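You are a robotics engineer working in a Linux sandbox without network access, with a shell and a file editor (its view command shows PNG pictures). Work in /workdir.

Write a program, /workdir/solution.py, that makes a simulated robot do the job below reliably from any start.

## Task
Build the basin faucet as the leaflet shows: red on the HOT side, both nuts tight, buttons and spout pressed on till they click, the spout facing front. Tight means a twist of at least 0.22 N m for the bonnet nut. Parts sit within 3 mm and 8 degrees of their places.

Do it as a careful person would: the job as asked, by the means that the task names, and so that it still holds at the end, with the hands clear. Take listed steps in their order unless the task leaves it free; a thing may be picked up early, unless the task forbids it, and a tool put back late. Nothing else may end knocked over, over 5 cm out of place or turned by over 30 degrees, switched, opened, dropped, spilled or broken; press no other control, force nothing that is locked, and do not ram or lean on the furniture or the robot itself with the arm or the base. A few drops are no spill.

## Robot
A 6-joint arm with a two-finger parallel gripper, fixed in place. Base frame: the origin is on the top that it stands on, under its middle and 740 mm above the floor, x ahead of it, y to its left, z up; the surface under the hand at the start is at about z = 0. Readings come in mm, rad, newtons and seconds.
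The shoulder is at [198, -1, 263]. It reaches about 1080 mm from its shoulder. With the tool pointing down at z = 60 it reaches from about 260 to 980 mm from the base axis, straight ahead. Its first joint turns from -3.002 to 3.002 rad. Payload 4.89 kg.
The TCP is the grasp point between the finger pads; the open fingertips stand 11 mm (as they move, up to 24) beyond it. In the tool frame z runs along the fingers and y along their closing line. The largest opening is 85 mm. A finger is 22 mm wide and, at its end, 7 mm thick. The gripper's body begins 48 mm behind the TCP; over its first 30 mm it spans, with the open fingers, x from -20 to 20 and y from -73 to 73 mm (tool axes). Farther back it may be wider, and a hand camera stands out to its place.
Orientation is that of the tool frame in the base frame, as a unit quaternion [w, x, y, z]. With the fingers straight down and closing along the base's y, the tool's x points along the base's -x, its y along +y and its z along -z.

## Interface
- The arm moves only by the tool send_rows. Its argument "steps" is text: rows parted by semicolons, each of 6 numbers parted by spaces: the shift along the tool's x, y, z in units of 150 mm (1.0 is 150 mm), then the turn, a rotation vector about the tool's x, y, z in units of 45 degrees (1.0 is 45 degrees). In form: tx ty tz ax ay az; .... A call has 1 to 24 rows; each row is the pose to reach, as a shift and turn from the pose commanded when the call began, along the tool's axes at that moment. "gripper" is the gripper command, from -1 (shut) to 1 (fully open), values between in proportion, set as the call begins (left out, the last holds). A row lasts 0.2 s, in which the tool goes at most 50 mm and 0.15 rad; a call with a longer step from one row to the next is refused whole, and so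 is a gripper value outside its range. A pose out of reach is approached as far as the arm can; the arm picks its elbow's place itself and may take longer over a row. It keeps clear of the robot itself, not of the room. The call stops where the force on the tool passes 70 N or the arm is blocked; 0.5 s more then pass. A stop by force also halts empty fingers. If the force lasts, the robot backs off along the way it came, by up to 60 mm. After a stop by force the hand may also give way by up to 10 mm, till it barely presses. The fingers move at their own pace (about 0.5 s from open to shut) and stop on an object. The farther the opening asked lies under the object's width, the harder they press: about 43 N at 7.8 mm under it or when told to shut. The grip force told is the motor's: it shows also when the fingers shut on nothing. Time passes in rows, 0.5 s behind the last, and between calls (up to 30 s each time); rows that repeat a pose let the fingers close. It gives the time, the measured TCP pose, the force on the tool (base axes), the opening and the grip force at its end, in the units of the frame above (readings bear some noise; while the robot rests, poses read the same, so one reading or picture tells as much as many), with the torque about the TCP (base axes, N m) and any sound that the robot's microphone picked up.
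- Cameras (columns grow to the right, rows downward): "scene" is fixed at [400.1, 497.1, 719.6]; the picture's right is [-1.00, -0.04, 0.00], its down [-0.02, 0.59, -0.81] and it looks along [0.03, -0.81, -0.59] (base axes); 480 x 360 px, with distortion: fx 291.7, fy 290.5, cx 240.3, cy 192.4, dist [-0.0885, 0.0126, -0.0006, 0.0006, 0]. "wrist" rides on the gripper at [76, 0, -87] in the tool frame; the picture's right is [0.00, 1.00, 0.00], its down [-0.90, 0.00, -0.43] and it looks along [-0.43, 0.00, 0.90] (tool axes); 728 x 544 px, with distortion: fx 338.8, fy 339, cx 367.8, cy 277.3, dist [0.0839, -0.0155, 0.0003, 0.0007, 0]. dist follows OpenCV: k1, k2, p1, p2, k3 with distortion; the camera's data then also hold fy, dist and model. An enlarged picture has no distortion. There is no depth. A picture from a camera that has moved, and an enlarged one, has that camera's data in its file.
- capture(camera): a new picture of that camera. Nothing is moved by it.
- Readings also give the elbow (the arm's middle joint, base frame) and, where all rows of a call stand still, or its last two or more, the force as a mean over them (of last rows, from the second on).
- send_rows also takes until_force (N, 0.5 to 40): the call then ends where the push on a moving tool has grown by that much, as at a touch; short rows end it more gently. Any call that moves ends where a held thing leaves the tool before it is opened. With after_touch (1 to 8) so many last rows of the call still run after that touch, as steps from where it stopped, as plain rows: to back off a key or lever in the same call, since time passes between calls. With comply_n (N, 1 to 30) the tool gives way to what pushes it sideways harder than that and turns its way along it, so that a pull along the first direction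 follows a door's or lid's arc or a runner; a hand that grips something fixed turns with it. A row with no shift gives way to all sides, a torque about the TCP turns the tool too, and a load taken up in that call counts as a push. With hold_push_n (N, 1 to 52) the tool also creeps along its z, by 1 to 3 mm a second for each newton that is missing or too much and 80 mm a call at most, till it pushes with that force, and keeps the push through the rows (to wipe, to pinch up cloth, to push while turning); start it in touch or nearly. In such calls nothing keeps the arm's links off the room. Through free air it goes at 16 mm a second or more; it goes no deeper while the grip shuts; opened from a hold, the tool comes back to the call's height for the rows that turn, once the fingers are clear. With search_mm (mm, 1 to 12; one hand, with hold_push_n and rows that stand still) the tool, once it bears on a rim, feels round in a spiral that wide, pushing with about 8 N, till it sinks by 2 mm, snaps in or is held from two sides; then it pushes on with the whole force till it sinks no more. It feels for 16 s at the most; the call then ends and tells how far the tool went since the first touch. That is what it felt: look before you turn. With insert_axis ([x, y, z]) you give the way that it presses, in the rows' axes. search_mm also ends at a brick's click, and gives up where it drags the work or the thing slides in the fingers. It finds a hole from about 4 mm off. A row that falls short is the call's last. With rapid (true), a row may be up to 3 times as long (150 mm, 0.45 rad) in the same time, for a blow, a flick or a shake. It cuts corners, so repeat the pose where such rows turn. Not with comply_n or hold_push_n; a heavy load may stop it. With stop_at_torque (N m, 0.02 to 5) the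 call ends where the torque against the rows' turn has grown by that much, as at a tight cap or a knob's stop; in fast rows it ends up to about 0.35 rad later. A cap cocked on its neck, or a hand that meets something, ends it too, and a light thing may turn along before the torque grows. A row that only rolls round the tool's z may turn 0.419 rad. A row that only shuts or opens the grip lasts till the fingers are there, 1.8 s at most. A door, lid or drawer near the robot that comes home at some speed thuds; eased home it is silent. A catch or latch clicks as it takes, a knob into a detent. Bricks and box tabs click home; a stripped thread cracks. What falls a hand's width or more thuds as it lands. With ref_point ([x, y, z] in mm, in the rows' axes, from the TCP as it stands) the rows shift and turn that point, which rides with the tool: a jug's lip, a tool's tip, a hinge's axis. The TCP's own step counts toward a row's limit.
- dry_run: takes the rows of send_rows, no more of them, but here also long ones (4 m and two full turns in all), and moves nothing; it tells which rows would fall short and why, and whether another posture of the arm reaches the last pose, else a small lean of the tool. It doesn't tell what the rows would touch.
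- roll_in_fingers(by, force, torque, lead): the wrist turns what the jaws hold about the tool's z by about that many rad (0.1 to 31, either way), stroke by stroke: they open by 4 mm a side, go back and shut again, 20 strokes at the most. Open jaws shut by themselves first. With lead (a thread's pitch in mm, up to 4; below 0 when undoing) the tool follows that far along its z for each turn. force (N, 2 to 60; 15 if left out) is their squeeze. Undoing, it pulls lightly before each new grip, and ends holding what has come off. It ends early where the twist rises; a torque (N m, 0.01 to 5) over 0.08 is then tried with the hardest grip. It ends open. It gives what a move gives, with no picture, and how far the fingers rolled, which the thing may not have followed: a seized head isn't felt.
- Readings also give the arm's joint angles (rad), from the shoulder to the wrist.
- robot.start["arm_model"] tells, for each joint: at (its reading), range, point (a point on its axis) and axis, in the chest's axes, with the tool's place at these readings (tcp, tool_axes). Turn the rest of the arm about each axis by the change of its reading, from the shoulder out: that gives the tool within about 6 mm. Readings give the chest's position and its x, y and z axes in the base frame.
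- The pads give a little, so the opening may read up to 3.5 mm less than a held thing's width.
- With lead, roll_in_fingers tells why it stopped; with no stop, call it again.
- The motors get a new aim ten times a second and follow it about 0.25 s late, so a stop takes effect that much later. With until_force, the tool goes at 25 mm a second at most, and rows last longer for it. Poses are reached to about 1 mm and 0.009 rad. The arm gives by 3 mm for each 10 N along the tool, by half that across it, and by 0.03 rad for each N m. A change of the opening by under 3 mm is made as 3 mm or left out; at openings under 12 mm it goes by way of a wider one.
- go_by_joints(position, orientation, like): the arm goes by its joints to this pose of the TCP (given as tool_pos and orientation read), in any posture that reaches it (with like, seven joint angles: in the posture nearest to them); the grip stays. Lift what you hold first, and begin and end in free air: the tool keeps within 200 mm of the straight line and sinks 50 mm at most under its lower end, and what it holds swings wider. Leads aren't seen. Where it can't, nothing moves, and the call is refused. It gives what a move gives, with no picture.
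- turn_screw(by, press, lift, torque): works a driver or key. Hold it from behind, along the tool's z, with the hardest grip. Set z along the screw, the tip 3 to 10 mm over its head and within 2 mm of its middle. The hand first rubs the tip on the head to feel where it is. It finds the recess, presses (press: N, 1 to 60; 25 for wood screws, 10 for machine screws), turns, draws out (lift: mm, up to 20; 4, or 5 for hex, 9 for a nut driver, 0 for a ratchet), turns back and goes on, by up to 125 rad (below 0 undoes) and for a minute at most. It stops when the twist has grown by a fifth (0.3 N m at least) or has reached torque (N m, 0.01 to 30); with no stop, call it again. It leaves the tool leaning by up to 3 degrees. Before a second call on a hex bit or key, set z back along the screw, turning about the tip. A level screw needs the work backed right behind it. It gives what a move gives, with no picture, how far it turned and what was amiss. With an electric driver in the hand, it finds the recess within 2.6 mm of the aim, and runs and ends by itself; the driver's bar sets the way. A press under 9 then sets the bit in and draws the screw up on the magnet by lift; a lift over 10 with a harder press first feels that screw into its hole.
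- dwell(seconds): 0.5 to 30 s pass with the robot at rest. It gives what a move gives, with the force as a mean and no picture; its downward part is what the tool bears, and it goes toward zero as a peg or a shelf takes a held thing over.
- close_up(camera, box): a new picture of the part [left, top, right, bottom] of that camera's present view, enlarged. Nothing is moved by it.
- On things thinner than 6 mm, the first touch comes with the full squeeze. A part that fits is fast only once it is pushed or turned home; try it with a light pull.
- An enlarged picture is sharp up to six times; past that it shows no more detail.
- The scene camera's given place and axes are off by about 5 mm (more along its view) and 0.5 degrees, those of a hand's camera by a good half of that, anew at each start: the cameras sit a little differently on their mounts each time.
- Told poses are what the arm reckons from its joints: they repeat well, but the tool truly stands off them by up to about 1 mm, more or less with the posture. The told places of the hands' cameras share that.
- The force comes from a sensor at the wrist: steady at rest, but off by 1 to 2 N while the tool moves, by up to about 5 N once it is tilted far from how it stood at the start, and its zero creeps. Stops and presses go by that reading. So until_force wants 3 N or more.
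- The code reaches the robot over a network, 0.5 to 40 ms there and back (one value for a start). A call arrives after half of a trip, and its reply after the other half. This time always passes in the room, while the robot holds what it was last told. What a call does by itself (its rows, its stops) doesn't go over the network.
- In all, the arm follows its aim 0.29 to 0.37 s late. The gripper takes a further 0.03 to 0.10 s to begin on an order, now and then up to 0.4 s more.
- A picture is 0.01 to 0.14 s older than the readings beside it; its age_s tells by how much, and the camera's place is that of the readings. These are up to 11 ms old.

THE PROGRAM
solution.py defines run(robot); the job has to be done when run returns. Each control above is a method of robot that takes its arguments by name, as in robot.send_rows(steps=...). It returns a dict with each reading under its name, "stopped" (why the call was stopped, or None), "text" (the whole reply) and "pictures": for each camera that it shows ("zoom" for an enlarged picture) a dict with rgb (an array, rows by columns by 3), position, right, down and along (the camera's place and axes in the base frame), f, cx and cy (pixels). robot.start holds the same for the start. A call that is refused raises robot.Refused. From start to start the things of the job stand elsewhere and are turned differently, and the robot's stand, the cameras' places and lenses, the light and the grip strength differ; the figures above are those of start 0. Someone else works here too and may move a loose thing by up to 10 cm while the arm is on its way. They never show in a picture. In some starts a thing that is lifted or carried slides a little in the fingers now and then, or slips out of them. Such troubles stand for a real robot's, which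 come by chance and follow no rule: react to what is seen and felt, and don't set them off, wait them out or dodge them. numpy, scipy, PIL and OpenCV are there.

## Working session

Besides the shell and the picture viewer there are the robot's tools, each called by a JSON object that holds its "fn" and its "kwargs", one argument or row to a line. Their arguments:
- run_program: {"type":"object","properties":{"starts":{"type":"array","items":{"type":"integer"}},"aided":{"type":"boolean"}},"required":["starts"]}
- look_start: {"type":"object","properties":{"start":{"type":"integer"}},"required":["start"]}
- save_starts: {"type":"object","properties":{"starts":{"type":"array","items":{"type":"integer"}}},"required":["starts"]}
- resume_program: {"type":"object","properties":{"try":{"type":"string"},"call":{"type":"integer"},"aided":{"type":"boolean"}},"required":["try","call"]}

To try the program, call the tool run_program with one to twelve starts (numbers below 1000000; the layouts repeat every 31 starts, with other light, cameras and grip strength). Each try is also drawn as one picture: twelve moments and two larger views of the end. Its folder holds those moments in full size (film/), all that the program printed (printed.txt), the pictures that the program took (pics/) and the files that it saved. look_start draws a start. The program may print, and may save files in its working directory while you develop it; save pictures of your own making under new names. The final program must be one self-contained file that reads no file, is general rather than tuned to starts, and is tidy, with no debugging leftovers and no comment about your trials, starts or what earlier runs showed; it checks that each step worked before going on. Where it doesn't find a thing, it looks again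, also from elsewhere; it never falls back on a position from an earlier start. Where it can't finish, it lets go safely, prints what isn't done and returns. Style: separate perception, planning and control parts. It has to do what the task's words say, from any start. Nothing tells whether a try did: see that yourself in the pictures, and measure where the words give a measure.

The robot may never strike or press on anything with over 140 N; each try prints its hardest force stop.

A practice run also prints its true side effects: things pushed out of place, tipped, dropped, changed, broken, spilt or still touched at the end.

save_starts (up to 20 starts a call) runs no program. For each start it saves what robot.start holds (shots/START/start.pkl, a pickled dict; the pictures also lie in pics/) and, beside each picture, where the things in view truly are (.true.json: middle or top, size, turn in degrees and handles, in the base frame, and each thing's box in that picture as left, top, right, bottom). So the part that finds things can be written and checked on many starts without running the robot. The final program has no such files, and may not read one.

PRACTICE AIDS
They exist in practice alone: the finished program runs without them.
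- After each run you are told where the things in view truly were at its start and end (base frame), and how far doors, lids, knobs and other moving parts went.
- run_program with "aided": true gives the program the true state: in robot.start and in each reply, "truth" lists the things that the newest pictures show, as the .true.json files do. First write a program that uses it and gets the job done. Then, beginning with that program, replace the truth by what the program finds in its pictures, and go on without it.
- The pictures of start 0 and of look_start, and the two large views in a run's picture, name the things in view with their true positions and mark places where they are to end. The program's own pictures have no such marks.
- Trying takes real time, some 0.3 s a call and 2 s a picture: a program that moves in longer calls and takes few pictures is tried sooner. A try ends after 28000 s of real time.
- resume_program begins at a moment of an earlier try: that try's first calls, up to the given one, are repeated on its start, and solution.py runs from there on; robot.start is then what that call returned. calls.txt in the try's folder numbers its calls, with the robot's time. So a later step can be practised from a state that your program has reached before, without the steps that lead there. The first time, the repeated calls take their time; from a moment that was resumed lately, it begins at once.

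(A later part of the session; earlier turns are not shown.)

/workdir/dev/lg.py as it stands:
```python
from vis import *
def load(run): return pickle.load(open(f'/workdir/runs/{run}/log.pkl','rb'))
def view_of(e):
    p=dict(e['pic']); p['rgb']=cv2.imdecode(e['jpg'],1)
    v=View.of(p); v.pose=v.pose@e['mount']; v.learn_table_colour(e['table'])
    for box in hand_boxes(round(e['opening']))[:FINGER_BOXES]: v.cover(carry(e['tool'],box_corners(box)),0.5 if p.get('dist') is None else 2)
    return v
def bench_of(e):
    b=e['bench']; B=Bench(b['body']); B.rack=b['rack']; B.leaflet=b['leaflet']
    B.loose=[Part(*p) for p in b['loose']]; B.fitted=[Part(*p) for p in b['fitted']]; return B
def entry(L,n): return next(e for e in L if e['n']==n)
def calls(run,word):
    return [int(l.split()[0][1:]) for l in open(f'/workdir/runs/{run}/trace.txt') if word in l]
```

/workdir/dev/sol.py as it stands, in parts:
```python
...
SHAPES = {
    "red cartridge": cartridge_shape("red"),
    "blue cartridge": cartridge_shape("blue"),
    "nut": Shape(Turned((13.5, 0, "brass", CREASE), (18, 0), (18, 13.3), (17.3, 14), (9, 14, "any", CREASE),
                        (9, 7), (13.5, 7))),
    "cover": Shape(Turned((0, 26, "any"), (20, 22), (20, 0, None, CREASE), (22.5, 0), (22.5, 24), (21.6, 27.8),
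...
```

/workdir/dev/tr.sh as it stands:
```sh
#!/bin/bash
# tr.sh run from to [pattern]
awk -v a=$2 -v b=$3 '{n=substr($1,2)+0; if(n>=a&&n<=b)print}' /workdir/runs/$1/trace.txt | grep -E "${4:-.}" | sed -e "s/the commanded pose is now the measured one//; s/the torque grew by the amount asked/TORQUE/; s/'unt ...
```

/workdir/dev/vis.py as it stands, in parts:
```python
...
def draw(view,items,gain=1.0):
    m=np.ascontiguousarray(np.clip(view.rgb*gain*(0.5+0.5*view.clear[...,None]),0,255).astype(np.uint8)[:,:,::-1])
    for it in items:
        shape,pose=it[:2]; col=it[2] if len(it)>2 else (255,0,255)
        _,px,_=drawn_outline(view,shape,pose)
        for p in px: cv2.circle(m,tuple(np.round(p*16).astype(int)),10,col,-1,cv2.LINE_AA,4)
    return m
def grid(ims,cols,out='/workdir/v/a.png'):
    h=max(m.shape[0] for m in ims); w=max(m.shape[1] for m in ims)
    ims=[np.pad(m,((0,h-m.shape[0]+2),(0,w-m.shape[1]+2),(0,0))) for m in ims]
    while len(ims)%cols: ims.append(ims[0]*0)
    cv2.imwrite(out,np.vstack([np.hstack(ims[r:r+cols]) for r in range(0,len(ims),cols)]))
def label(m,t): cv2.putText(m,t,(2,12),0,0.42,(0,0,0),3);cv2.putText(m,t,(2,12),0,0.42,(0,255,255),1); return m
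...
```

```bash
cd /workdir; cat runs/018_start26/printed.txt | head -30; W=230 dev/tr.sh 018_start26 0 2000 'SETBACK|build_in|grasps|bring|inspect|search' | head -90
```

```text
blue cartridge on the COLD side: the fingers closed to 24 mm and missed the blue cartridge
blue button on the COLD side: the blue button isn't down on its seat
blue button on the COLD side: the blue button couldn't be taken in a way to fit it
lift rod: the rod isn't down on its seat
lift rod: the rod isn't down on its seat
The faucet is built.
[27 61s] grasps red cartridge@[-361.7 -145.2 0.5] lean0.0 q0.58 red cartridge on the HOT side -> [Grasp(c0.3 o35 w17 fit1 tilt0 [ 0. 0. 55.54]), Grasp(c0.3 o35 w17 fit1 tilt0 [ 0. -0. 55.54]), Grasp(c0.3 o35 w17 fit1 tilt0 [ 0. 0.
[39 78s] bring red cartridge on the HOT side -> Placing(c0.3 o35 seat1 [-52. 0. 38.]) 
[43 83s] inspect red cartridge on the HOT side -> red cartridge@[-52.1 0.5 38.2] lean0.1 q0.67 
[43 83s] build_in red cartridge on the HOT side -> None (2.3s)
[51 99s] grasps blue cartridge@[-149.6 -0.2 9. ] lean81.6 q0.62 blue cartridge on the COLD side -> [Grasp(c43.1 o36 w18 fit0 tilt90 [-15. 0. 18.51]), Grasp(c43.9 o36 w18 fit0 tilt90 [-9. 0. 18.51])] 
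[59 110s] SETBACK the fingers closed to 24 mm and missed the blue cartridge
[67 122s] grasps blue cartridge@[-149.6 -0.2 9.1] lean82.0 q0.62 blue cartridge on the COLD side -> [Grasp(c43.3 o36 w18 fit0 tilt90 [-15. 0. 18.51]), Grasp(c44.1 o36 w18 fit0 tilt90 [-9. 0. 18.51])] 
[78 140s] bring blue cartridge on the COLD side -> Placing(c25.9 o36 seat0 [-120. -120. 11.6]) 
[88 154s] grasps blue cartridge@[-122. -120.7 8.5] lean81.1 q0.90 blue cartridge on the COLD side -> [Grasp(c20.0 o35 w17 fit0 tilt45 [32.87 0. 48.14]), Grasp(c20.3 o35 w17 fit0 tilt45 [-32.87 -0. 48.14]), Grasp(c20.6 o35 w17 fit0
[100 175s] bring blue cartridge on the COLD side -> Placing(c10.0 o35 seat0 [-120. -120. 0.]) 
[106 182s] grasps blue cartridge@[-117.8 -120.9 -1.3] lean0.2 q0.90 blue cartridge on the COLD side -> [Grasp(c0.3 o35 w17 fit1 tilt0 [ 0. 0. 55.54]), Grasp(c0.3 o35 w17 fit1 tilt0 [ 0. 0. 55.54]), Grasp(c0.3 o35 w17 fit1 tilt0 [ 
[118 199s] bring blue cartridge on the COLD side -> Placing(c0.3 o35 seat1 [52. 0. 38.]) 
[122 205s] inspect blue cartridge on the COLD side -> blue cartridge@[52.3 -0.1 38.1] lean0.1 q0.67 
[122 205s] build_in blue cartridge on the COLD side -> None (17.9s)
[125 208s] grasps nut@[-130.3 -188.1 0.3] lean0.0 q0.80 nut on the HOT side -> [Grasp(c1.4 o54 w36 fit1 tilt0 [ 0. 0. 25.15]), Grasp(c1.4 o54 w36 fit1 tilt0 [ 0. 0. 25.15]), Grasp(c1.4 o54 w36 fit1 tilt0 [ 0. 0. 25.15])] 
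[136 223s] bring nut on the HOT side -> Placing(c0.3 o54 seat1 [-52. 0. 61.5]) 
[140 229s] inspect nut on the HOT side -> nut@[-51.8 -0.2 62.7] lean0.1 q0.64 
[192 313s] inspect nut on the HOT side -> nut@[-51.8 -0.1 57.5] lean0.1 q0.65 
[192 313s] build_in nut on the HOT side -> None (3.0s)
[195 316s] grasps nut@[-198.7 -124. 0.3] lean0.0 q0.68 nut on the COLD side -> [Grasp(c1.4 o54 w36 fit1 tilt0 [ 0. 0. 25.15]), Grasp(c1.4 o54 w36 fit1 tilt0 [ 0. -0. 25.15]), Grasp(c1.4 o54 w36 fit1 tilt0 [ 0. -0. 25.15])] 
[206 331s] bring nut on the COLD side -> Placing(c0.3 o54 seat1 [52. 0. 61.5]) 
[211 340s] inspect nut on the COLD side -> nut@[51.8 -0.1 61.6] lean0.1 q0.65 
[263 425s] inspect nut on the COLD side -> nut@[51.6 0. 57.4] lean0.1 q0.65 
[263 425s] build_in nut on the COLD side -> None (2.6s)
[266 427s] grasps cover@[236.9 132.7 -0.2] lean0.0 q0.76 cover on the HOT side -> [Grasp(c1.5 o63 w45 fit1 tilt0 [ 0. -0. 25.9]), Grasp(c1.5 o63 w45 fit1 tilt0 [ 0. 0. 25.9]), Grasp(c1.5 o63 w45 fit1 tilt0 [ 0. -0. 25.9])] 
[278 445s] bring cover on the HOT side -> Placing(c1.3 o63 seat1 [-52. 0. 50.]) 
[282 453s] inspect cover on the HOT side -> cover@[-51.6 0.5 50. ] lean0.1 q0.67 
[282 453s] build_in cover on the HOT side -> None (2.8s)
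[285 455s] grasps cover@[ 0.1 134. -0. ] lean0.0 q0.63 cover on the COLD side -> [Grasp(c1.4 o63 w45 fit1 tilt0 [ 0. -0. 25.9]), Grasp(c1.4 o63 w45 fit1 tilt0 [ 0. 0. 25.9]), Grasp(c1.5 o63 w45 fit1 tilt0 [ 0. -0. 25.9])] 
[297 471s] bring cover on the COLD side -> Placing(c1.5 o63 seat1 [52. 0. 50.]) 
[301 478s] inspect cover on the COLD side -> cover@[52.7 -0.5 49.8] lean0.1 q0.64 
[301 478s] build_in cover on the COLD side -> None (2.4s)
[304 481s] grasps handle@[194. -13.8 -0.1] lean0.0 q0.81 handle on the HOT side -> [Grasp(c0.9 o55 w37 fit1 tilt0 [ 0. -0. 26.03]), Grasp(c1.0 o55 w37 fit1 tilt0 [ 0. -0. 26.03]), Grasp(c1.2 o55 w37 fit1 tilt0 [ 0. -0. 26.03])] 
[315 497s] bring handle on the HOT side -> Placing(c0.3 o55 seat1 [-52. 0. 84.]) 
[319 502s] inspect handle on the HOT side -> handle@[-52.1 0.8 84. ] lean0.0 q0.70 
[319 502s] build_in handle on the HOT side -> None (2.5s)
[322 505s] grasps handle@[ 68. -154.3 0.1] lean0.0 q0.78 handle on the COLD side -> [Grasp(c0.9 o55 w37 fit1 tilt0 [ 0. -0. 26.03]), Grasp(c1.0 o55 w37 fit1 tilt0 [ 0. -0. 26.03]), Grasp(c1.2 o55 w37 fit1 tilt0 [ 0. -0. 26.03])] 
[334 521s] bring handle on the COLD side -> Placing(c0.1 o55 seat1 [52. 0. 84.]) 
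[339 528s] inspect handle on the COLD side -> handle@[52.1 0. 84.4] lean0.1 q0.69 
[339 528s] build_in handle on the COLD side -> None (2.7s)
[342 532s] grasps red button@[389.3 169. -0.4] lean0.0 q0.78 red button on the HOT side -> [Grasp(c1.4 o36 w18 fit1 tilt0 [ 0. 0. 27.51]), Grasp(c1.4 o36 w18 fit1 tilt0 [ 0. 0. 27.51]), Grasp(c1.4 o36 w18 fit1 tilt0 [ 0. 0. 27.51]
[356 550s] bring red button on the HOT side -> Placing(c0.2 o36 seat1 [-52. 0. 103.5]) 
[359 556s] send 3 {'hold_push_n': 12, 'search_mm': 2} [-50.5 2.8 131.2] j6 -1.745 F [-0.1, 0.5, 3.3] Mz 0.02 w 17.7 g 37.6 the tool went since the first touch: [0.6, 0.9, -5.7] | stopped in row 3: it sank and bears again, or is he
[363 560s] inspect red button on the HOT side -> red button@[-52.4 -0.7 102.1] lean0.0 q0.87 
[369 567s] inspect red button on the HOT side -> red button@[-51.8 -0.1 101.9] lean0.1 q0.86 
[369 567s] build_in red button on the HOT side -> None (2.6s)
[372 570s] grasps blue button@[197. 55.2 -0.1] lean0.0 q0.87 blue button on the COLD side -> [Grasp(c1.4 o36 w18 fit1 tilt0 [ 0. 0. 27.51]), Grasp(c1.4 o36 w18 fit1 tilt0 [ 0. -0. 27.51]), Grasp(c1.4 o36 w18 fit1 tilt0 [ 0. 0. 27.
[384 585s] bring blue button on the COLD side -> Placing(c0.5 o36 seat1 [ 52. 0. 103.5]) 
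[387 605s] send 3 {'hold_push_n': 12, 'search_mm': 2} [ 48.2 0.7 127.4] j6 -2.119 F [-0.2, 0.1, 2.7] Mz 0.01 w 16.0 g 30.6 the tool went since the first touch: [3.6, 0.6, -6.1] | stopped in row 3: it sank and bears again, or is he
[397 617s] inspect blue button on the COLD side -> None 
[397 617s] SETBACK the blue button isn't down on its seat
[405 629s] inspect blue button on the COLD side 30 -> None 
[407 630s] search blue button [ 496.78 -259.51 191.7 ] -> None 
[414 643s] grasps blue button@[-16.1 200.5 9.7] lean91.4 q0.70 blue button on the COLD side -> [Grasp(c39.1 o36 w18 fit0 tilt90 [ 7. 0. 20.51]), Grasp(c39.5 o36 w18 fit0 tilt90 [ 1. 0. 20.51]), Grasp(c39.6 o36 w18 fit0 tilt90 [13.
[427 663s] bring blue button on the COLD side -> Placing(c25.7 o36 seat0 [ 0. 160. 9.]) 
[437 677s] grasps blue button@[ 4.2 159.4 10.2] lean90.9 q0.90 blue button on the COLD side -> [Grasp(c37.6 o36 w18 fit0 tilt72 [ 0.66 0. 22.67]), Grasp(c38.8 o36 w18 fit0 tilt72 [ 6.66 0. 23.02]), Grasp(c38.8 o36 w18 fit0 tilt90 
[448 692s] bring blue button on the COLD side -> Placing(c26.7 o36 seat0 [ 0. 160. 9.]) 
[458 706s] grasps blue button@[ 0.3 160. 9.1] lean88.9 q0.90 blue button on the COLD side -> [Grasp(c37.9 o36 w18 fit0 tilt72 [ 0.66 0. 22.67]), Grasp(c39.0 o36 w18 fit0 tilt90 [ 7. 0. 20.51]), Grasp(c39.3 o36 w18 fit0 tilt72 [ 6.
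[469 722s] bring blue button on the COLD side -> Placing(c26.5 o36 seat0 [ 0. 160. 9.]) 
[479 736s] grasps blue button@[ 0.6 159.9 8.8] lean86.5 q0.90 blue button on the COLD side -> [Grasp(c37.7 o36 w18 fit0 tilt54 [-0.34 0. 24.62]), Grasp(c37.8 o36 w18 fit0 tilt72 [ 0.66 0. 22.67]), Grasp(c39.1 o36 w18 fit0 tilt72 [
[491 755s] bring blue button on the COLD side -> Placing(c26.8 o36 seat0 [ 0. 160. 9.]) 
[501 770s] grasps blue button@[ 0.9 159.3 9.3] lean91.1 q0.90 blue button on the COLD side -> [Grasp(c21.6 o36 w18 fit0 tilt54 [ 0.34 0. 24.62]), Grasp(c22.0 o36 w18 fit0 tilt45 [-1.05 0. 25.46]), Grasp(c22.3 o36 w18 fit0 tilt45 [
[514 793s] bring blue button on the COLD side -> Placing(c11.9 o36 seat0 [ 0. 160. 8.5]) 
[517 797s] SETBACK the blue button couldn't be taken in a way to fit it
[524 808s] inspect blue button on the COLD side 30 -> None 
[527 811s] grasps blue button@[ 7.9 158.2 -0. ] lean0.0 q0.93 blue button on the COLD side -> [Grasp(c1.4 o36 w18 fit1 tilt0 [ 0. -0. 27.51]), Grasp(c1.4 o36 w18 fit1 tilt0 [ 0. -0. 27.51]), Grasp(c1.4 o36 w18 fit1 tilt0 [ 0. 0. 2
[540 827s] bring blue button on the COLD side -> Placing(c0.3 o36 seat1 [ 52. 0. 103.5]) 
[544 831s] inspect blue button on the COLD side -> blue button@[ 51.9 0.3 102.5] lean0.1 q0.96 
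[550 838s] inspect blue button on the COLD side -> blue button@[ 52.2 0.1 102.1] lean0.1 q0.93 
[550 838s] build_in blue button on the COLD side -> None (31.5s)
[553 841s] grasps seal@[ -76.2 -170.1 0.3] lean0.0 q0.77 spout seal -> [Grasp(c2.3 o43 w25 fit1 tilt0 [ 0. 0. 26.36]), Grasp(c2.3 o43 w25 fit1 tilt0 [ 0. -0. 26.36]), Grasp(c2.3 o43 w25 fit1 tilt0 [ 0. -0. 26.36])] 
[565 856s] bring spout seal -> Placing(c1.1 o43 seat1 [ 0. -6. 55.]) 
[570 865s] inspect spout seal -> seal@[-0.6 -6.2 50.2] lean0.0 q0.56 
[570 865s] build_in spout seal -> None (2.1s)
[577 880s] grasps spout@[-202. 46.9 21.7] lean3.0 q0.46 spout -> [Grasp(c0.3 o34 w16 fit1 tilt0 [ 3. 0. 118.07]), Grasp(c2.3 o34 w16 fit1 tilt0 [ -3. 0. 118.07])] 
[589 907s] bring spout -> Placing(c0.3 o34 seat1 [ 0. -6. 59.]) (3.5s)
[595 917s] inspect spout -> spout@[ 0.1 -6.4 59. ] lean0.5 q0.61 
[595 917s] build_in spout -> None (10.1s)
[602 928s] grasps rod@[-256.2 51.7 4. ] lean1.9 q0.67 lift rod -> [Grasp(c3.4 o31 w13 fit1 tilt0 [ 0. 0. 119.63]), Grasp(c3.4 o31 w13 fit1 tilt0 [ 0. -0. 119.63]), Grasp(c3.4 o31 w13 fit1 tilt0 [ 0. -0. 119.63])] 
[614 945s] bring lift rod -> Placing(c3.1 o31 seat1 [ 0. 18. 28.]) 
[619 954s] inspect lift rod -> rod@[ 0.6 16.8 33.7] lean3.3 q0.55 
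[619 954s] SETBACK the rod isn't down on its seat
[621 956s] inspect lift rod 30 -> rod@[ 0.7 17.1 36.9] lean3.6 q0.52 
[621 956s] grasps rod@[ 0.7 17.1 36.9] lean3.6 q0.52 lift rod -> [Grasp(c3.3 o31 w13 fit1 tilt0 [ 0. 0. 119.63]), Grasp(c3.3 o31 w13 fit1 tilt0 [ 0. 0. 119.63]), Grasp(c3.4 o31 w13 fit1 tilt0 [ 0. 0. 119.63])] 
[632 969s] bring lift rod -> Placing(c1.7 o31 seat1 [ 0. 18. 28.]) 
[635 993s] send 3 {'hold_push_n': 12, 'search_mm': 2} [ -0.1 19.1 155.1] j6 -2.307 F [1.1, -0.7, 9.9] Mz 0.01 w 12.9 g 37.4 the tool went since the first touch: [-0.8, 1.8, -1.5]
[637 1011s] send 3 {'hold_push_n': 12, 'search_mm': 3} [ 0.8 19.1 150.6] j6 -2.309 F [1.6, -1.0, 8.3] Mz 0.0 w 12.9 g 38.2 the tool went since the first touch: [-2.5, 0.3, -1.9]
[641 1015s] inspect lift rod -> rod@[-0.3 16.9 36.6] lean0.4 q0.49 
[641 1015s] SETBACK the rod isn't down on its seat
[643 1017s] inspect lift rod 30 -> rod@[-1.1 18. 41.3] lean0.2 q0.48 
```

```bash
cd /workdir; cat src/10_shapes.py | sed -n 150,275p; cat dev/vis.py
```

```text
    @cached_property
    def middle(self):
        return (self.skin[0].min(0) + self.skin[0].max(0)) / 2

    @cached_property
    def radius(self):
        return np.linalg.norm(self.skin[0] - self.middle, axis=1).max()

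    def hides(self, points, eye, depth=None):
        """Which points the shape covers from the eye."""
        steps = np.geomspace(0.6, depth or 2 * self.radius, 48)
        rays = points[:, None] + steps[:, None] * unit(eye - points)[:, None]
        return np.any([solid.contains(carry(inverse(solid.pose), rays)).any(1) for solid in self.solids], 0)

    def outline(self, eye):
        pieces = [(solid.pose, *solid.outline(carry(inverse(solid.pose), eye), self.spacing)) for solid in self.solids]
        points = np.vstack([carry(pose, points) for pose, points, _ in pieces])
        tangents = np.vstack([tangents @ pose[:3, :3].T for pose, _, tangents in pieces])
        shown = ~self.hides(points, eye)
        return points[shown], tangents[shown]

    def face(self, eye, most=260):
        """Points of the surface that the eye sees, with their apparent areas and their materials."""
        points, normals, materials = self.skin
        areas = (normals * unit(eye - points)).sum(1)
        chosen = np.flatnonzero(areas > 0.15 * np.linalg.norm(normals, axis=1))
        chosen = chosen[np.linspace(0, len(chosen) - 1, min(most, len(chosen))).astype(int)]
        chosen = chosen[~self.hides(points[chosen], eye)]
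        return points[chosen], areas[chosen], materials[chosen]


CREASE = True


def cartridge_shape(colour):
    return Shape(Turned((0, 0, colour), (8, 0), (9, 1), (9, 26, "any"), (12.5, 26, None, CREASE),
                        (12.5, 29, None, CREASE), (8.5, 29, colour, CREASE), (8.5, 46), (7.5, 47),
                        (4, 47, "any", CREASE), (4, 73), (3, 74), (0, 74)))


def button_shape(colour):
    return Shape(Turned((0, 9, "any"), (4.3, 9), (4.3, 0, colour, CREASE), (9, 0), (9, 10), (8.5, 13.5), (5, 14.7),
                        (0, 15.2)), spacing=0.8)


def handle_shape():
    hub = Turned((4.3, 0, "white", CREASE), (10.5, 0), (10.5, 17), (9.5, 18), (4.3, 18, "any", CREASE))
    arms = [Turned((0, 9, "white"), (3.8, 9), (5.7, 23.5), (5.7, 26), (3.3, 28.5), (0, 28.5),
                   pose=frame(Z, level(k * np.pi / 2), 9.5 * Z)) for k in range(4)]
    return Shape(hub, *arms)


def spout_shape():
    bend = [(40 - 40 * np.cos(a), 0, 106 + 40 * np.sin(a)) for a in np.linspace(0, np.pi, 9)]
    socket = Turned((7.8, 0, "chrome"), (12.5, 0), (12.5, 24, None, CREASE), (9.5, 34, None, CREASE), (7.8, 34))
    nozzle = Turned((0, 0, "chrome"), (10, 0), (10, 14, None, CREASE), (0, 14), pose=rigid((80, 0, 82)))
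    return Shape(socket, nozzle, Pipe([(0, 0, 34), *bend, (80, 0, 96)], 8), spacing=2.0)


BOSS_X = {"red": -52.0, "blue": 52.0}
PLATE_TOP, BOSS_TOP, SPIGOT_TOP, GUIDE_TOP = 50.0, 64.0, 78.0, 55.0
SPIGOT_AT, GUIDE_AT = (0.0, -6.0), (0.0, 18.0)
THREAD_PITCH, THREAD_LENGTH = 1.5, 4.5

# The body's x runs from HOT to COLD, its y to the back.
BODY = Shape(
    Slab(160, 54, 28, PLATE_TOP, "any", rounding=28),
    *(Turned((9.5, 40, "any"), (13.3, 40), (13.3, PLATE_TOP, "brass"), (13.3, BOSS_TOP - 1), (12.5, BOSS_TOP),
             (9.5, BOSS_TOP, "any", CREASE), pose=rigid((x, 0, 0))) for x in BOSS_X.values()),
    Turned((0, 40, "brass"), (7.5, 40), (7.5, SPIGOT_TOP - 1.2), (6.3, SPIGOT_TOP), (0, SPIGOT_TOP),
           pose=rigid((*SPIGOT_AT, 0))))
RACK = Shape(
    Slab(210, 55, 0, 22, "wood"),
    *(Turned((9.5, 21.9, "any"), (10, 21.9), (10, 22), (9.5, 22, None, CREASE), pose=rigid((x, 0, 0)))
      for x in (-78.75, -26.25)))
RACK_TOP = 22.0
RACKED = {"spout": (78.75, 0, RACK_TOP), "rod": (26.25, 0, 4)}

SHAPES = {
    "red cartridge": cartridge_shape("red"),
    "blue cartridge": cartridge_shape("blue"),
    "nut": Shape(Turned((13.5, 0, "brass", CREASE), (18, 0), (18, 13.3), (17.3, 14), (9, 14, "any", CREASE),
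                        (9, 7), (13.5, 7))),
    "cover": Shape(Turned((0, 26, "any"), (20, 22), (20, 0, None, CREASE), (22.5, 0), (22.5, 24), (21.6, 27.8),
                          (19, 31, "white"), (15.1, 33.2), (10.5, 34), (9, 34, "any", CREASE), (9, 33.5, "dark"), (0, 33.5))),
    "handle": handle_shape(),
    "red button": button_shape("red"),
    "blue button": button_shape("blue"),
    "seal": Shape(Turned((7.8, 1, "rubber"), (8.8, 0), (11.5, 0), (12.5, 1), (12.5, 8), (11.5, 9), (8.8, 9),
                         (7.8, 8)), spacing=1.0),
    "spout": spout_shape(),
    "rod": Shape(Turned((0, 0, "chrome"), (2, 0), (2, 100), (4.5, 100), (6.5, 103), (6.5, 115),
                        (4, 118, None, CREASE), (0, 118))),
}
# How far a part's axis leans, in degrees, in each way that it can lie other than standing.
TOPPLED_LEANS = {"red cartridge": (82, 100), "blue cartridge": (82, 100), "red button": (90, 180), "blue button": (90, 180),
                 "nut": (90, 180), "cover": (90, 180), "handle": (), "seal": (90,), "rod": (87,), "spout": ()}

MOST_OPENING, FINGER_BOXES, CAMERA_AT = 85.0, 10, (76, 0, -87)


def fingertip(opening):
    """How far the fingertips stand beyond the TCP."""
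    return float(np.sqrt(57.15 ** 2 - (opening / 2 - 5) ** 2) - 32.5)


@cache
def hand_boxes(opening):
    """The hand as boxes in the tool frame, each as its lowest and highest corner: pads, other finger links, the rest."""
    tip, inner = fingertip(opening), opening / 2
    finger = [((-11, inner, tip - 37.5), (11, inner + 7, tip)),
              ((-7, inner + 7, tip - 38), (7, inner + 13, tip - 7)),
              ((-14, inner + 1, tip - 47), (14, inner + 14, tip - 38)),
              ((-14, inner + 10, tip - 62), (14, inner + 33, tip - 43)),
              ((-20, min(inner, 8), -60), (20, inner + 36, tip - 58))]
    mirrored = [((a[0], -b[1], a[2]), (b[0], -a[1], b[2])) for a, b in finger]
    rest = [((-20, -74, -98), (20, 74, -48)), ((-38, -38, -200), (38, 38, -98)), ((-58, -15, -121), (-33, 15, -79)),
            ((38, -15, -124), (100, 15, -81))]
    return np.array([box for pair in zip(finger, mirrored) for box in pair] + rest, float)


def box_corners(box):
    return lattice(*box.T)


import sys,pickle,time,json,glob; sys.path.insert(0,'/workdir/dev')
from sol import *
np.set_printoptions(suppress=True,linewidth=200,precision=3)
def toolpose(r):
    w,x,y,z=r['orientation']; return rigid(r['tool_pos'],Rotation.from_quat([x,y,z,w]).as_rotvec())
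def draw(view,items,gain=1.0):
    m=np.ascontiguousarray(np.clip(view.rgb*gain*(0.5+0.5*view.clear[...,None]),0,255).astype(np.uint8)[:,:,::-1])
    for it in items:
        shape,pose=it[:2]; col=it[2] if len(it)>2 else (255,0,255)
        _,px,_=drawn_outline(view,shape,pose)
        for p in px: cv2.circle(m,tuple(np.round(p*16).astype(int)),10,col,-1,cv2.LINE_AA,4)
    return m
def grid(ims,cols,out='/workdir/v/a.png'):
    h=max(m.shape[0] for m in ims); w=max(m.shape[1] for m in ims)
    ims=[np.pad(m,((0,h-m.shape[0]+2),(0,w-m.shape[1]+2),(0,0))) for m in ims]
    while len(ims)%cols: ims.append(ims[0]*0)
    cv2.imwrite(out,np.vstack([np.hstack(ims[r:r+cols]) for r in range(0,len(ims),cols)]))
def label(m,t): cv2.putText(m,t,(2,12),0,0.42,(0,0,0),3);cv2.putText(m,t,(2,12),0,0.42,(0,255,255),1); return m
DEF=np.array([-0.13,-0.26,4.9])
```

```bash
cd /workdir; W=260 dev/tr.sh 018_start26 594 700 | grep -v bench; echo; W=260 dev/tr.sh 018_start26 322 398 | grep -v bench
```

```text
[595 917s] truth [('t seal', (-1.3, -5.7), 50.0, 0, 59.0)]
[595 917s] part_on_axis -> spout@[ 0.1 -6.4 59. ] lean0.5 q0.61 
[595 917s] inspect spout -> spout@[ 0.1 -6.4 59. ] lean0.5 q0.61 
[595 917s] build_in spout -> None (10.1s)
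[597 921s] truth [('ft rod', (-256.5, 53.5), 4.0, 2, 176.0)]
[597 921s] part_on_rack -> rod@[-256.3 51.8 4.2] lean2.0 q0.75 
[598 921s] truth [('ft rod', (-256.5, 53.5), 4.0, 2, 176.0)]
[598 921s] pinpoint -> rod@[-256.2 51.6 4.2] lean2.0 q0.73 
[600 925s] truth [('ft rod', (-256.5, 53.5), 4.0, 2, 176.0)]
[602 928s] truth [('ft rod', (-256.5, 53.5), 4.0, 2, 176.0)]
[602 928s] fit_freely -> rod@[-256.2 51.7 4. ] lean1.9 q0.70 
[602 928s] grasps rod@[-256.2 51.7 4. ] lean1.9 q0.67 lift rod -> [Grasp(c3.4 o31 w13 fit1 tilt0 [ 0. 0. 119.63]), Grasp(c3.4 o31 w13 fit1 tilt0 [ 0. -0. 119.63]), Grasp(c3.4 o31 w13 fit1 tilt0 [ 0. -0. 119.63])] 
[604 930s] send 2 {g: -0.27} [-252.1 55.2 171.1] j6 0.021 F [0.6, -1.0, 0.8] Mz 0.02 w 31.3 g 0.1 
[605 930s] truth [('ft rod', (-256.5, 53.5), 4.0, 2, 176.0)]
[605 930s] pinpoint -> rod@[-256.3 51.6 4. ] lean1.9 q0.60 
[606 931s] send 2 [-252.2 55. 171.1] j6 0.021 F [0.5, -0.4, 1.2] Mz 0.02 w 31.3 g 0.0 
[607 934s] send 11 {uf: 6} [-253. 54.3 123.3] j6 0.023 F [-0.1, -0.3, 1.8] Mz 0.03 w 31.3 g 0.0 
[608 935s] send 1 {g: -1.0} [-253.1 54.3 123.5] j6 0.023 F [0.0, 0.0, 2.1] Mz 0.03 w 12.9 g 37.7 
[609 935s] truth [('ft rod', (-256.5, 53.5), 4.0, 2, 175.0)]
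[609 935s] fit_in_hand -> rod@[-256. 51.7 4. ] lean1.7 q0.61 
[609 935s] measure_load -> 0.95 
[612 944s] send 1 [ -0.5 18.9 246.8] j6 -2.33 F [-0.6, -0.4, 0.9] Mz 0.02 w 12.9 g 37.6 
[613 944s] truth [('t seal', (-1.3, -5.7), 50.0, 0, 59.0), ('ft rod', (-1.3, 18.4), 127.0, 0, -58.0)]
[613 944s] fit_in_hand -> rod@[ -0. 17.1 127.3] lean0.6 q0.86 
[613 944s] fit_slipped -> rod@[ 0. 17.3 127.6] lean0.7 q0.85 
[613 944s] measure_load -> 3.45 
[614 945s] send 2 [ -0.5 18.8 246.7] j6 -2.328 F [0.4, -0.4, 0.6] Mz 0.03 w 12.9 g 38.4 
[614 945s] bring lift rod -> Placing(c3.1 o31 seat1 [ 0. 18. 28.]) 
[615 950s] send 24 {uf: 5} [ -0.4 19.3 151.8] j6 -2.33 F [-0.2, -0.5, 0.5] Mz 0.01 w 12.9 g 37.7 
[616 952s] send 3 {uf: 5} [ -0.1 19.4 147.5] j6 -2.33 F [-0.2, -0.2, 1.5] Mz 0.0 w 12.9 g 37.7 stopped in row 3: touch
[617 953s] send 1 {g: -0.27} [ -0.1 19.4 147.5] j6 -2.33 F [-0.6, -0.1, 0.8] Mz 0.01 w 31.3 g 0.0 
[619 954s] truth [('t seal', (-1.3, -5.7), 50.0, 0, 59.0), ('ft rod', (-0.4, 19.3), 28.0, 1, -58.0)]
[619 954s] part_on_axis -> rod@[ 0.6 16.8 33.7] lean3.3 q0.55 
[619 954s] inspect lift rod -> rod@[ 0.6 16.8 33.7] lean3.3 q0.55 
[619 954s] SETBACK the rod isn't down on its seat
[621 956s] truth [('t seal', (-1.3, -5.7), 50.0, 0, 59.0), ('ft rod', (-0.4, 19.3), 28.0, 1, -58.0)]
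[621 956s] part_on_axis -> rod@[ 0.7 17.1 36.9] lean3.6 q0.52 
[621 956s] inspect lift rod 30 -> rod@[ 0.7 17.1 36.9] lean3.6 q0.52 
[621 956s] grasps rod@[ 0.7 17.1 36.9] lean3.6 q0.52 lift rod -> [Grasp(c3.3 o31 w13 fit1 tilt0 [ 0. 0. 119.63]), Grasp(c3.3 o31 w13 fit1 tilt0 [ 0. 0. 119.63]), Grasp(c3.4 o31 w13 fit1 tilt0 [ 0. 0. 119.63])] 
[623 959s] send 2 {g: -0.27} [ 0.3 28.1 204. ] j6 -2.358 F [0.2, -0.3, 0.9] Mz 0.02 w 31.3 g 0.0 
[624 959s] truth [('ft rod', (-0.4, 19.3), 28.0, 1, -58.0)]
[624 959s] pinpoint -> rod@[ 0.5 18.1 36.9] lean3.6 q0.56 
[625 960s] send 2 [ 0.2 29.2 203.9] j6 -2.36 F [0.3, -0.3, 0.5] Mz 0.02 w 31.3 g 0.0 
[626 963s] send 11 {uf: 6} [ 0. 26.4 156.3] j6 -2.356 F [0.4, -1.1, 1.2] Mz 0.03 w 31.3 g 0.0 
[627 965s] send 1 {g: -1.0} [ 0. 26.4 156.3] j6 -2.356 F [0.5, -0.9, 1.2] Mz 0.03 w 12.9 g 37.7 
[628 965s] truth [('ft rod', (-0.4, 19.3), 28.0, 1, -58.0)]
[628 965s] fit_in_hand -> rod@[ 0.3 16.9 37. ] lean3.4 q0.46 
[628 965s] measure_load -> 1.55 
[631 968s] truth [('ft rod', (-0.3, 18.4), 118.0, 2, -58.0)]
[631 968s] fit_in_hand -> rod@[ 0.7 18.2 126.9] lean0.4 q0.62 
[631 968s] measure_load -> 1.11 
[632 969s] send 2 [ -0.5 21.1 246.6] j6 -2.327 F [0.3, -0.3, 0.1] Mz 0.0 w 12.9 g 38.3 
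[632 969s] bring lift rod -> Placing(c1.7 o31 seat1 [ 0. 18. 28.]) 
[633 974s] send 24 {uf: 5} [ -0.9 21.3 156.6] j6 -2.327 F [0.1, 0.1, 2.3] Mz 0.01 w 12.9 g 37.8 stopped in row 24: touch
[634 976s] send 5 {uf: 7} [ -1. 21.4 156.6] j6 -2.327 F [0.4, -0.3, 2.2] Mz 0.0 w 12.9 g 37.4 stopped in row 3: touch
[635 993s] send 3 {'hold_push_n': 12, 'search_mm': 2} [ -0.1 19.1 155.1] j6 -2.307 F [1.1, -0.7, 9.9] Mz 0.01 w 12.9 g 37.4 the tool went since the first touch: [-0.8, 1.8, -1.5]
[636 994s] send 4 {uf: 12} [ -1.1 19.2 154.1] j6 -2.325 F [0.2, -0.7, 0.3] Mz 0.01 w 12.9 g 37.2 stopped in row 4: touch
[637 1011s] send 3 {'hold_push_n': 12, 'search_mm': 3} [ 0.8 19.1 150.6] j6 -2.309 F [1.6, -1.0, 8.3] Mz 0.0 w 12.9 g 38.2 the tool went since the first touch: [-2.5, 0.3, -1.9]
[638 1013s] send 3 {uf: 12} [ 0.4 20.2 150. ] j6 -2.327 F [0.8, -0.5, 1.2] Mz 0.0 w 12.9 g 37.9 stopped in row 3: touch
[639 1014s] send 1 {g: -0.27} [ 0.4 20.3 149.9] j6 -2.327 F [0.6, -0.3, 1.1] Mz 0.01 w 31.3 g 0.1 
[641 1015s] truth [('ft rod', (-2.3, 15.3), 27.0, 4, -55.0)]
[641 1015s] part_on_axis -> rod@[-0.3 16.9 36.6] lean0.4 q0.49 
[641 1015s] inspect lift rod -> rod@[-0.3 16.9 36.6] lean0.4 q0.49 
[641 1015s] SETBACK the rod isn't down on its seat
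[643 1017s] truth [('ft rod', (-2.3, 15.3), 27.0, 4, -55.0)]
[643 1017s] part_on_axis -> rod@[-1.1 18. 41.3] lean0.2 q0.48 
[643 1017s] inspect lift rod 30 -> rod@[-1.1 18. 41.3] lean0.2 q0.48 
[643 1017s] grasps rod@[-1.1 18. 41.3] lean0.2 q0.48 lift rod -> [Grasp(c3.4 o31 w13 fit1 tilt0 [ 0. 0. 119.63]), Grasp(c3.8 o31 w13 fit1 tilt0 [ 0. 0. 119.63]), Grasp(c4.5 o31 w13 fit1 tilt0 [ 0. 0. 119.63])] 
[645 1020s] send 2 {g: -0.27} [ -1.6 18.1 208.9] j6 -2.33 F [0.6, -0.5, 1.3] Mz 0.03 w 31.3 g 0.0 
[646 1020s] truth [('t seal', (-1.3, -5.7), 50.0, 0, 59.0), ('ft rod', (-2.3, 15.3), 27.0, 4, -55.0)]
[646 1020s] pinpoint -> rod@[-1.1 18.9 41.3] lean0.2 q0.43 
[647 1022s] send 2 [ -1.9 19.2 208.7] j6 -2.332 F [0.5, -0.6, 1.0] Mz 0.02 w 31.3 g 0.1 
[648 1024s] send 11 {uf: 6} [ -2. 19. 161.6] j6 -2.332 F [0.3, -0.2, 1.5] Mz 0.01 w 31.3 g 0.1 
[649 1026s] send 1 {g: -1.0} [ -2.1 19. 161.7] j6 -2.332 F [0.5, -0.4, 2.0] Mz 0.0 w 12.9 g 38.0 
[650 1026s] truth [('t seal', (-1.3, -5.7), 50.0, 0, 59.0), ('ft rod', (-2.3, 15.3), 27.0, 4, -55.0)]
[650 1026s] fit_in_hand -> rod@[-0.9 17.5 41.3] lean0.6 q0.44 
[650 1026s] fit_slipped -> rod@[-0.2 -3.5 29.6] lean12.1 q0.71 
[650 1026s] measure_load -> 46.51 
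[654 1037s] truth [('ft rod', (-0.3, 16.4), 126.0, 11, 125.0)]
[654 1037s] fit_in_hand -> rod@[ -0.3 22.2 126.6] lean0.9 q0.53 
[654 1037s] fit_slipped -> rod@[ 0.6 46.8 128.8] lean12.0 q0.74 
[654 1037s] measure_load -> 49.74 
[656 1040s] truth [('ft rod', (-2.2, 25.4), 199.0, 52, 74.0)]
[656 1040s] fit_in_hand -> rod@[ -1. 26.3 133.3] lean0.7 q0.64 
[656 1040s] measure_load -> 0.59 
[657 1041s] send 2 [ -2.2 29.8 267.2] j6 0.642 F [0.5, -13.9, 13.6] Mz 0.03 w 4.1 g 33.5 
[658 1042s] send 2 [ 0. 21.9 267.4] j6 0.648 F [1.5, -14.4, 14.2] Mz 0.06 w 4.1 g 33.9 
[658 1042s] bring lift rod -> Placing(c0.6 o31 seat1 [ 0. 18. 28.]) 
[659 1045s] send 24 {uf: 5} [ 0.8 15.1 207.9] j6 0.648 F [0.6, 0.4, 1.5] Mz 0.07 w 0.0 g 27.8 heard: thud | stopped in row 14: the held thing left the tool; 
[660 1047s] send 14 {uf: 7} [ 0.6 16.4 203.3] j6 0.648 F [1.7, -1.4, 1.3] Mz 0.12 w 0.0 g 27.8 stopped in row 4: touch
[661 1055s] send 3 {'hold_push_n': 12, 'search_mm': 2} [ 0.8 22.3 123. ] j6 0.641 F [0.8, -0.3, 0.8] Mz 0.08 w 0.0 g 28.0 the tool went since the first touch: [-0.4, -5.8, -79.9]
[662 1058s] send 10 {uf: 12} [ 0.8 22.4 158.1] j6 0.641 F [0.4, 0.5, 0.4] Mz 0.05 w 0.0 g 28.1 
[663 1059s] send 1 {g: -0.27} [ 0.8 22.4 158. ] j6 0.639 F [0.6, 0.9, 0.3] Mz 0.05 w 30.9 g 0.1 
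[665 1060s] part_on_axis -> rod@[ 0.4 19.2 27.8] lean3.9 q0.35 
[667 1064s] truth [('t seal', (-1.3, -5.7), 50.0, 0, 59.0)]
[667 1064s] part_on_axis -> rod@[ 0.3 19.3 29.9] lean4.2 q0.12 
[669 1068s] truth [('t seal', (-1.3, -5.7), 50.0, 0, 59.0)]
[669 1068s] part_on_axis -> rod@[ 0.1 16.6 27.9] lean4.1 q0.15 
[671 1072s] truth [('t seal', (-1.3, -5.7), 50.0, 0, 59.0)]
[671 1072s] part_on_axis -> rod@[-1. 17.4 28. ] lean4.3 q0.26 
[671 1072s] inspect lift rod -> rod@[ 0.4 19.2 27.8] lean3.9 q0.35 (2.0s)
[671 1072s] build_in lift rod -> None (12.3s)

[322 505s] truth [('handle', (67.1, -153.5), 0.0, 0, -156.0)]
[322 505s] pinpoint -> handle@[ 68. -154.3 0.1] lean0.0 q0.77 
[322 505s] grasps handle@[ 68. -154.3 0.1] lean0.0 q0.78 handle on the COLD side -> [Grasp(c0.9 o55 w37 fit1 tilt0 [ 0. -0. 26.03]), Grasp(c1.0 o55 w37 fit1 tilt0 [ 0. -0. 26.03]), Grasp(c1.2 o55 w37 fit1 tilt0 [ 0. -0. 26.03])] 
[325 509s] truth [('handle', (67.1, -153.5), 0.0, 0, -156.0)]
[325 509s] pinpoint -> handle@[ 67.9 -154.4 0.1] lean0.0 q0.76 
[326 510s] send 2 [ 68.2 -154.2 68.3] j6 -1.756 F [-0.3, -0.1, 1.4] Mz 0.01 w 54.7 g 0.0 
[327 513s] send 10 {uf: 6} [ 68. -154.2 27.2] j6 -1.756 F [0.3, -0.1, 0.8] Mz 0.02 w 54.7 g 0.0 
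[328 514s] send 1 {g: -1.0} [ 68. -154.1 27.4] j6 -1.756 F [-0.6, -0.3, 4.1] Mz 0.03 w 36.7 g 37.6 
[329 514s] truth [('handle', (67.1, -154.5), 0.0, 1, -156.0)]
[329 514s] fit_in_hand -> handle@[ 67.8 -154.9 0.1] lean0.0 q0.69 
[329 514s] measure_load -> 1.10 
[332 519s] truth [('handle', (51.7, 1.5), 127.0, 1, -180.0), ('tridge', (50.7, 0.5), 38.0, 0, 25.0), ('et nut', (50.7, 0.5), 57.0, 0, 162.0)]
[332 519s] fit_in_hand -> handle@[ 52.4 1. 126.5] lean0.2 q0.58 
[332 519s] measure_load -> 1.01 
[333 520s] send 2 [ 52.4 1.6 153.8] j6 -1.592 F [-0.4, 0.4, 0.0] Mz 0.0 w 36.7 g 38.0 
[334 521s] send 2 [ 51.4 0.6 153.8] j6 -1.588 F [-0.1, 0.3, 0.2] Mz 0.01 w 36.7 g 38.0 
[334 521s] bring handle on the COLD side -> Placing(c0.1 o55 seat1 [52. 0. 84.]) 
[335 523s] send 13 {uf: 5} [ 51.6 0.4 136.5] j6 -1.59 F [-0.4, -0.3, 0.2] Mz 0.01 w 36.7 g 37.9 stopped in row 7: touch
[336 526s] send 9 {uf: 7} [ 51.6 0.5 111.2] j6 -1.59 F [-0.7, -0.3, 1.8] Mz 0.02 w 36.7 g 37.6 stopped in row 9: touch
[337 527s] send 1 {g: 0.29} [ 51.6 0.5 111.1] j6 -1.59 F [-0.4, -0.4, 1.3] Mz 0.02 w 54.7 g 0.2 
[339 528s] truth [('handle', (50.7, 0.5), 84.0, 0, -180.0), ('tridge', (50.7, 0.5), 38.0, 0, 25.0), ('et nut', (50.7, 0.5), 57.0, 0, 162.0)]
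[339 528s] part_on_axis -> handle@[52.1 0. 84.4] lean0.1 q0.69 
[339 528s] inspect handle on the COLD side -> handle@[52.1 0. 84.4] lean0.1 q0.69 
[339 528s] build_in handle on the COLD side -> None (2.7s)
[341 532s] truth [('button', (388.1, 169.5), 0.0, 0, -163.0)]
[342 532s] truth [('button', (388.1, 169.5), 0.0, 0, -163.0)]
[342 532s] pinpoint -> red button@[389.3 169. -0.4] lean0.0 q1.00 
[342 532s] grasps red button@[389.3 169. -0.4] lean0.0 q0.78 red button on the HOT side -> [Grasp(c1.4 o36 w18 fit1 tilt0 [ 0. 0. 27.51]), Grasp(c1.4 o36 w18 fit1 tilt0 [ 0. 0. 27.51]), Grasp(c1.4 o36 w18 fit1 tilt0 [ 0. 0. 27.51])] 
[345 534s] truth [('button', (388.1, 169.5), 0.0, 0, -163.0)]
[345 534s] pinpoint -> red button@[389.5 169.1 -0.4] lean0.0 q0.85 
[346 536s] send 2 [389.7 168.9 65. ] j6 -1.646 F [0.1, 0.3, 0.2] Mz 0.01 w 36.0 g 0.1 
[347 538s] send 9 {uf: 6} [389.6 169. 27. ] j6 -1.646 F [0.4, 0.0, 1.5] Mz 0.01 w 36.0 g 0.0 
[348 539s] send 1 {g: -1.0} [389.6 169. 27.1] j6 -1.646 F [0.4, 0.0, 1.7] Mz 0.0 w 17.7 g 37.9 
[349 539s] truth [('button', (388.1, 169.5), 0.0, 0, -163.0)]
[349 539s] fit_in_hand -> red button@[389.4 168.5 -0.4] lean0.0 q0.67 
[349 539s] measure_load -> 0.62 
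[352 546s] truth [('handle', (-53.3, 1.2), 84.0, 0, 90.0), ('et nut', (-53.3, 0.2), 57.0, 0, 180.0), ('button', (-53.3, 2.2), 127.0, 0, -104.0)]
[352 546s] fit_in_hand -> red button@[-52.9 1. 126.2] lean0.1 q0.67 
[352 546s] fit_slipped -> red button@[-53.4 0.2 124.1] lean3.8 q1.00 
[352 546s] measure_load -> 9.24 
[353 548s] send 2 [-50.3 4.9 155.9] j6 -1.742 F [0.2, 0.3, 0.4] Mz 0.02 w 17.7 g 37.2 
[354 548s] truth [('handle', (-53.3, 1.2), 84.0, 0, 90.0), ('et nut', (-53.3, 0.2), 57.0, 0, 180.0), ('button', (-52.3, 3.2), 128.0, 3, -104.0)]
[354 548s] fit_in_hand -> red button@[-51.7 1.2 126.5] lean0.5 q0.98 
[354 548s] measure_load -> 0.19 
[355 549s] send 2 [-51.2 3.8 155.7] j6 -1.74 F [-0.3, -0.1, 0.7] Mz 0.01 w 17.7 g 37.4 
[356 550s] send 2 [-50.1 4.1 155.9] j6 -1.742 F [-0.4, 0.0, 0.3] Mz 0.01 w 17.7 g 37.6 
[356 550s] bring red button on the HOT side -> Placing(c0.2 o36 seat1 [-52. 0. 103.5]) 
[357 552s] send 8 {uf: 5} [-49.6 3.8 137.7] j6 -1.744 F [0.2, 0.6, 0.8] Mz 0.01 w 17.7 g 37.7 stopped in row 7: touch
[358 553s] send 4 {uf: 7} [-50. 4.1 137. ] j6 -1.744 F [1.1, 0.1, 0.7] Mz 0.02 w 17.7 g 37.4 stopped in row 3: touch
[359 556s] send 3 {'hold_push_n': 12, 'search_mm': 2} [-50.5 2.8 131.2] j6 -1.745 F [-0.1, 0.5, 3.3] Mz 0.02 w 17.7 g 37.6 the tool went since the first touch: [0.6, 0.9, -5.7] | stopped in row 3: it sank and bears again, or is held from two sides; 
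[360 557s] send 2 {uf: 12} [-50.6 2.8 131. ] j6 -1.745 F [-1.2, 0.8, 5.5] Mz 0.02 w 17.7 g 37.3 
[361 559s] send 1 {g: -0.15} [-50.5 2.8 131.2] j6 -1.745 F [-0.2, 0.2, 0.7] Mz 0.01 w 36.7 g 0.0 
[363 560s] truth [('handle', (-53.3, 1.2), 84.0, 0, 90.0), ('et nut', (-53.3, 0.2), 57.0, 0, 180.0), ('button', (-53.3, 0.2), 104.0, 0, -105.0)]
[363 560s] part_on_axis -> red button@[-52.4 -0.7 102.1] lean0.0 q0.87 
[363 560s] inspect red button on the HOT side -> red button@[-52.4 -0.7 102.1] lean0.0 q0.87 
[364 561s] send 2 {g: -1.0} [-52.4 -0.1 161.5] j6 -1.752 F [0.6, -0.1, 0.8] Mz 0.01 w 0.0 g 30.9 
[365 562s] send 2 [-52.6 -0.7 146.1] j6 -1.751 F [0.0, 0.1, 1.2] Mz 0.01 w 0.0 g 30.8 
[366 564s] send 7 {uf: 12} [-52.7 -0.4 141.8] j6 -1.751 F [-0.6, 0.0, 3.2] Mz 0.02 w 0.0 g 27.8 stopped in row 6: touch
[367 566s] send 7 {uf: 20} [-52.5 -0.5 140.6] j6 -1.751 F [-1.2, 0.7, 2.8] Mz 0.02 w 0.0 g 30.3 heard: snap | stopped in row 6: touch
[369 567s] truth [('handle', (-53.3, 1.2), 84.0, 0, 90.0), ('et nut', (-53.3, 0.2), 57.0, 0, 180.0), ('button', (-53.3, 0.2), 102.0, 0, -105.0)]
[369 567s] part_on_axis -> red button@[-51.8 -0.1 101.9] lean0.1 q0.86 
[369 567s] inspect red button on the HOT side -> red button@[-51.8 -0.1 101.9] lean0.1 q0.86 
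[369 567s] build_in red button on the HOT side -> None (2.6s)
[371 570s] truth [('button', (195.5, 55.9), 0.0, 0, -52.0)]
[372 570s] truth [('button', (195.5, 55.9), 0.0, 0, -52.0)]
[372 570s] pinpoint -> blue button@[197. 55.2 -0.1] lean0.0 q1.00 
[372 570s] grasps blue button@[197. 55.2 -0.1] lean0.0 q0.87 blue button on the COLD side -> [Grasp(c1.4 o36 w18 fit1 tilt0 [ 0. 0. 27.51]), Grasp(c1.4 o36 w18 fit1 tilt0 [ 0. -0. 27.51]), Grasp(c1.4 o36 w18 fit1 tilt0 [ 0. 0. 27.51])] 
[375 573s] truth [('button', (195.5, 55.9), 0.0, 0, -52.0)]
[375 573s] pinpoint -> blue button@[197.3 55.6 -0.1] lean0.0 q0.85 
[376 574s] send 2 [196.4 55.3 64.3] j6 -1.658 F [0.6, -0.4, 0.5] Mz 0.01 w 36.4 g 0.1 
[377 577s] send 9 {uf: 6} [196.8 56.2 26.6] j6 -1.658 F [-0.3, 0.6, 1.1] Mz 0.03 w 36.4 g 0.1 
[378 578s] send 1 {g: -1.0} [196.7 55.4 26.7] j6 -1.658 F [-0.3, 0.3, 1.2] Mz 0.02 w 17.7 g 37.6 
[379 578s] truth [('button', (196.5, 55.9), 0.0, 0, -52.0)]
[379 578s] fit_in_hand -> blue button@[196.9 54.8 -0.1] lean0.0 q0.66 
[379 578s] measure_load -> 0.88 
[382 582s] truth [('tridge', (50.7, 0.5), 38.0, 0, 25.0), ('et nut', (50.7, 0.5), 57.0, 0, 162.0), ('button', (50.8, 1.6), 170.0, 2, -1.0)]
[382 582s] fit_in_hand -> blue button@[ 50.6 -1.8 126.5] lean0.4 q0.43 
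[382 582s] fit_slipped -> blue button@[ 52.9 -7.9 123.3] lean19.4 q0.41 
[382 582s] measure_load -> 1.90 
[383 584s] send 2 [ 52.2 2.5 153.5] j6 -2.103 F [0.1, 0.5, 0.9] Mz 0.02 w 16.0 g 30.4 
[384 585s] send 2 [ 52.1 1.3 153.3] j6 -2.101 F [0.0, 0.3, 1.0] Mz 0.02 w 16.0 g 30.5 
[384 585s] bring blue button on the COLD side -> Placing(c0.5 o36 seat1 [ 52. 0. 103.5]) 
[385 587s] send 8 {uf: 5} [ 52. 1.3 133.4] j6 -2.101 F [0.6, -0.4, 2.5] Mz 0.02 w 16.0 g 30.6 stopped in row 8: touch
[386 588s] send 3 {uf: 7} [ 52. 1.3 133.4] j6 -2.101 F [0.1, -0.1, 2.3] Mz 0.03 w 16.0 g 30.3 stopped in row 3: touch
[387 605s] send 3 {'hold_push_n': 12, 'search_mm': 2} [ 48.2 0.7 127.4] j6 -2.119 F [-0.2, 0.1, 2.7] Mz 0.01 w 16.0 g 30.6 the tool went since the first touch: [3.6, 0.6, -6.1] | stopped in row 3: it sank and bears again, or is held from two sides; 
[388 606s] send 2 {uf: 12} [ 48.2 0.6 127.4] j6 -2.119 F [-0.7, 0.0, 3.8] Mz 0.01 w 16.0 g 30.3 
[389 608s] send 1 {g: -0.15} [ 48.1 1. 126. ] j6 -2.117 F [0.3, -0.7, 0.3] Mz 0.04 w 37.7 g 0.6 
[391 610s] truth [('handle', (51.7, 0.5), 84.0, 0, -180.0), ('tridge', (50.7, 0.5), 38.0, 0, 25.0), ('et nut', (50.7, 0.5), 57.0, 0, 162.0)]
[391 610s] part_on_axis -> blue button@[ 51.3 1. 101.4] lean0.1 q0.04 
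[392 611s] send 2 {g: 0.41} [ 52.1 0.2 181. ] j6 -2.119 F [0.0, -0.1, 0.4] Mz 0.0 w 59.8 g 0.1 
[393 611s] truth [('handle', (51.7, 0.5), 84.0, 0, -180.0), ('tridge', (50.7, 0.5), 38.0, 0, 25.0), ('et nut', (50.7, 0.5), 57.0, 0, 162.0)]
[393 611s] part_on_axis -> blue button@[ 51.5 1.3 102.2] lean0.1 q0.05 
[395 614s] truth [('handle', (51.7, 0.5), 84.0, 0, -180.0), ('tridge', (50.7, 0.5), 38.0, 0, 25.0), ('et nut', (50.7, 0.5), 57.0, 0, 162.0)]
[395 614s] part_on_axis -> blue button@[53.5 -0.5 99.6] lean0.1 q0.01 
[397 617s] truth [('handle', (51.7, 0.5), 84.0, 0, -180.0), ('tridge', (50.7, 0.5), 38.0, 0, 25.0), ('et nut', (50.7, 0.5), 57.0, 0, 162.0)]
[397 617s] part_on_axis -> blue button@[ 53. -0.6 102.3] lean0.1 q0.01 
[397 617s] inspect blue button on the COLD side -> None 
[397 617s] SETBACK the blue button isn't down on its seat
```

```bash
cd /workdir/dev; cat > t7.py <<'EOF'
from lg import *
run=sys.argv[1]; L=load(run); ims=[]
for n in map(int,sys.argv[2:]):
    e=entry(L,n); v=view_of(e); it=[]
    if e['load']: it=[(SHAPES[e['load'][0]],e['tool']@e['load'][1])]
    m=draw(v,it); m=cv2.resize(m,(480,360)); ims.append(label(m,f"{n} w{e['opening']}"))
grid(ims,3)
EOF
python t7.py 018_start26 349 352 354 379 382 391 619 621 650; sed -n 380,383p /workdir/runs/018_start26/calls.txt | cut -c1-200
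```

```text
380 579.2 s send_rows
381 582.5 s send_rows
382 582.5 s close_up
383 583.9 s send_rows
```

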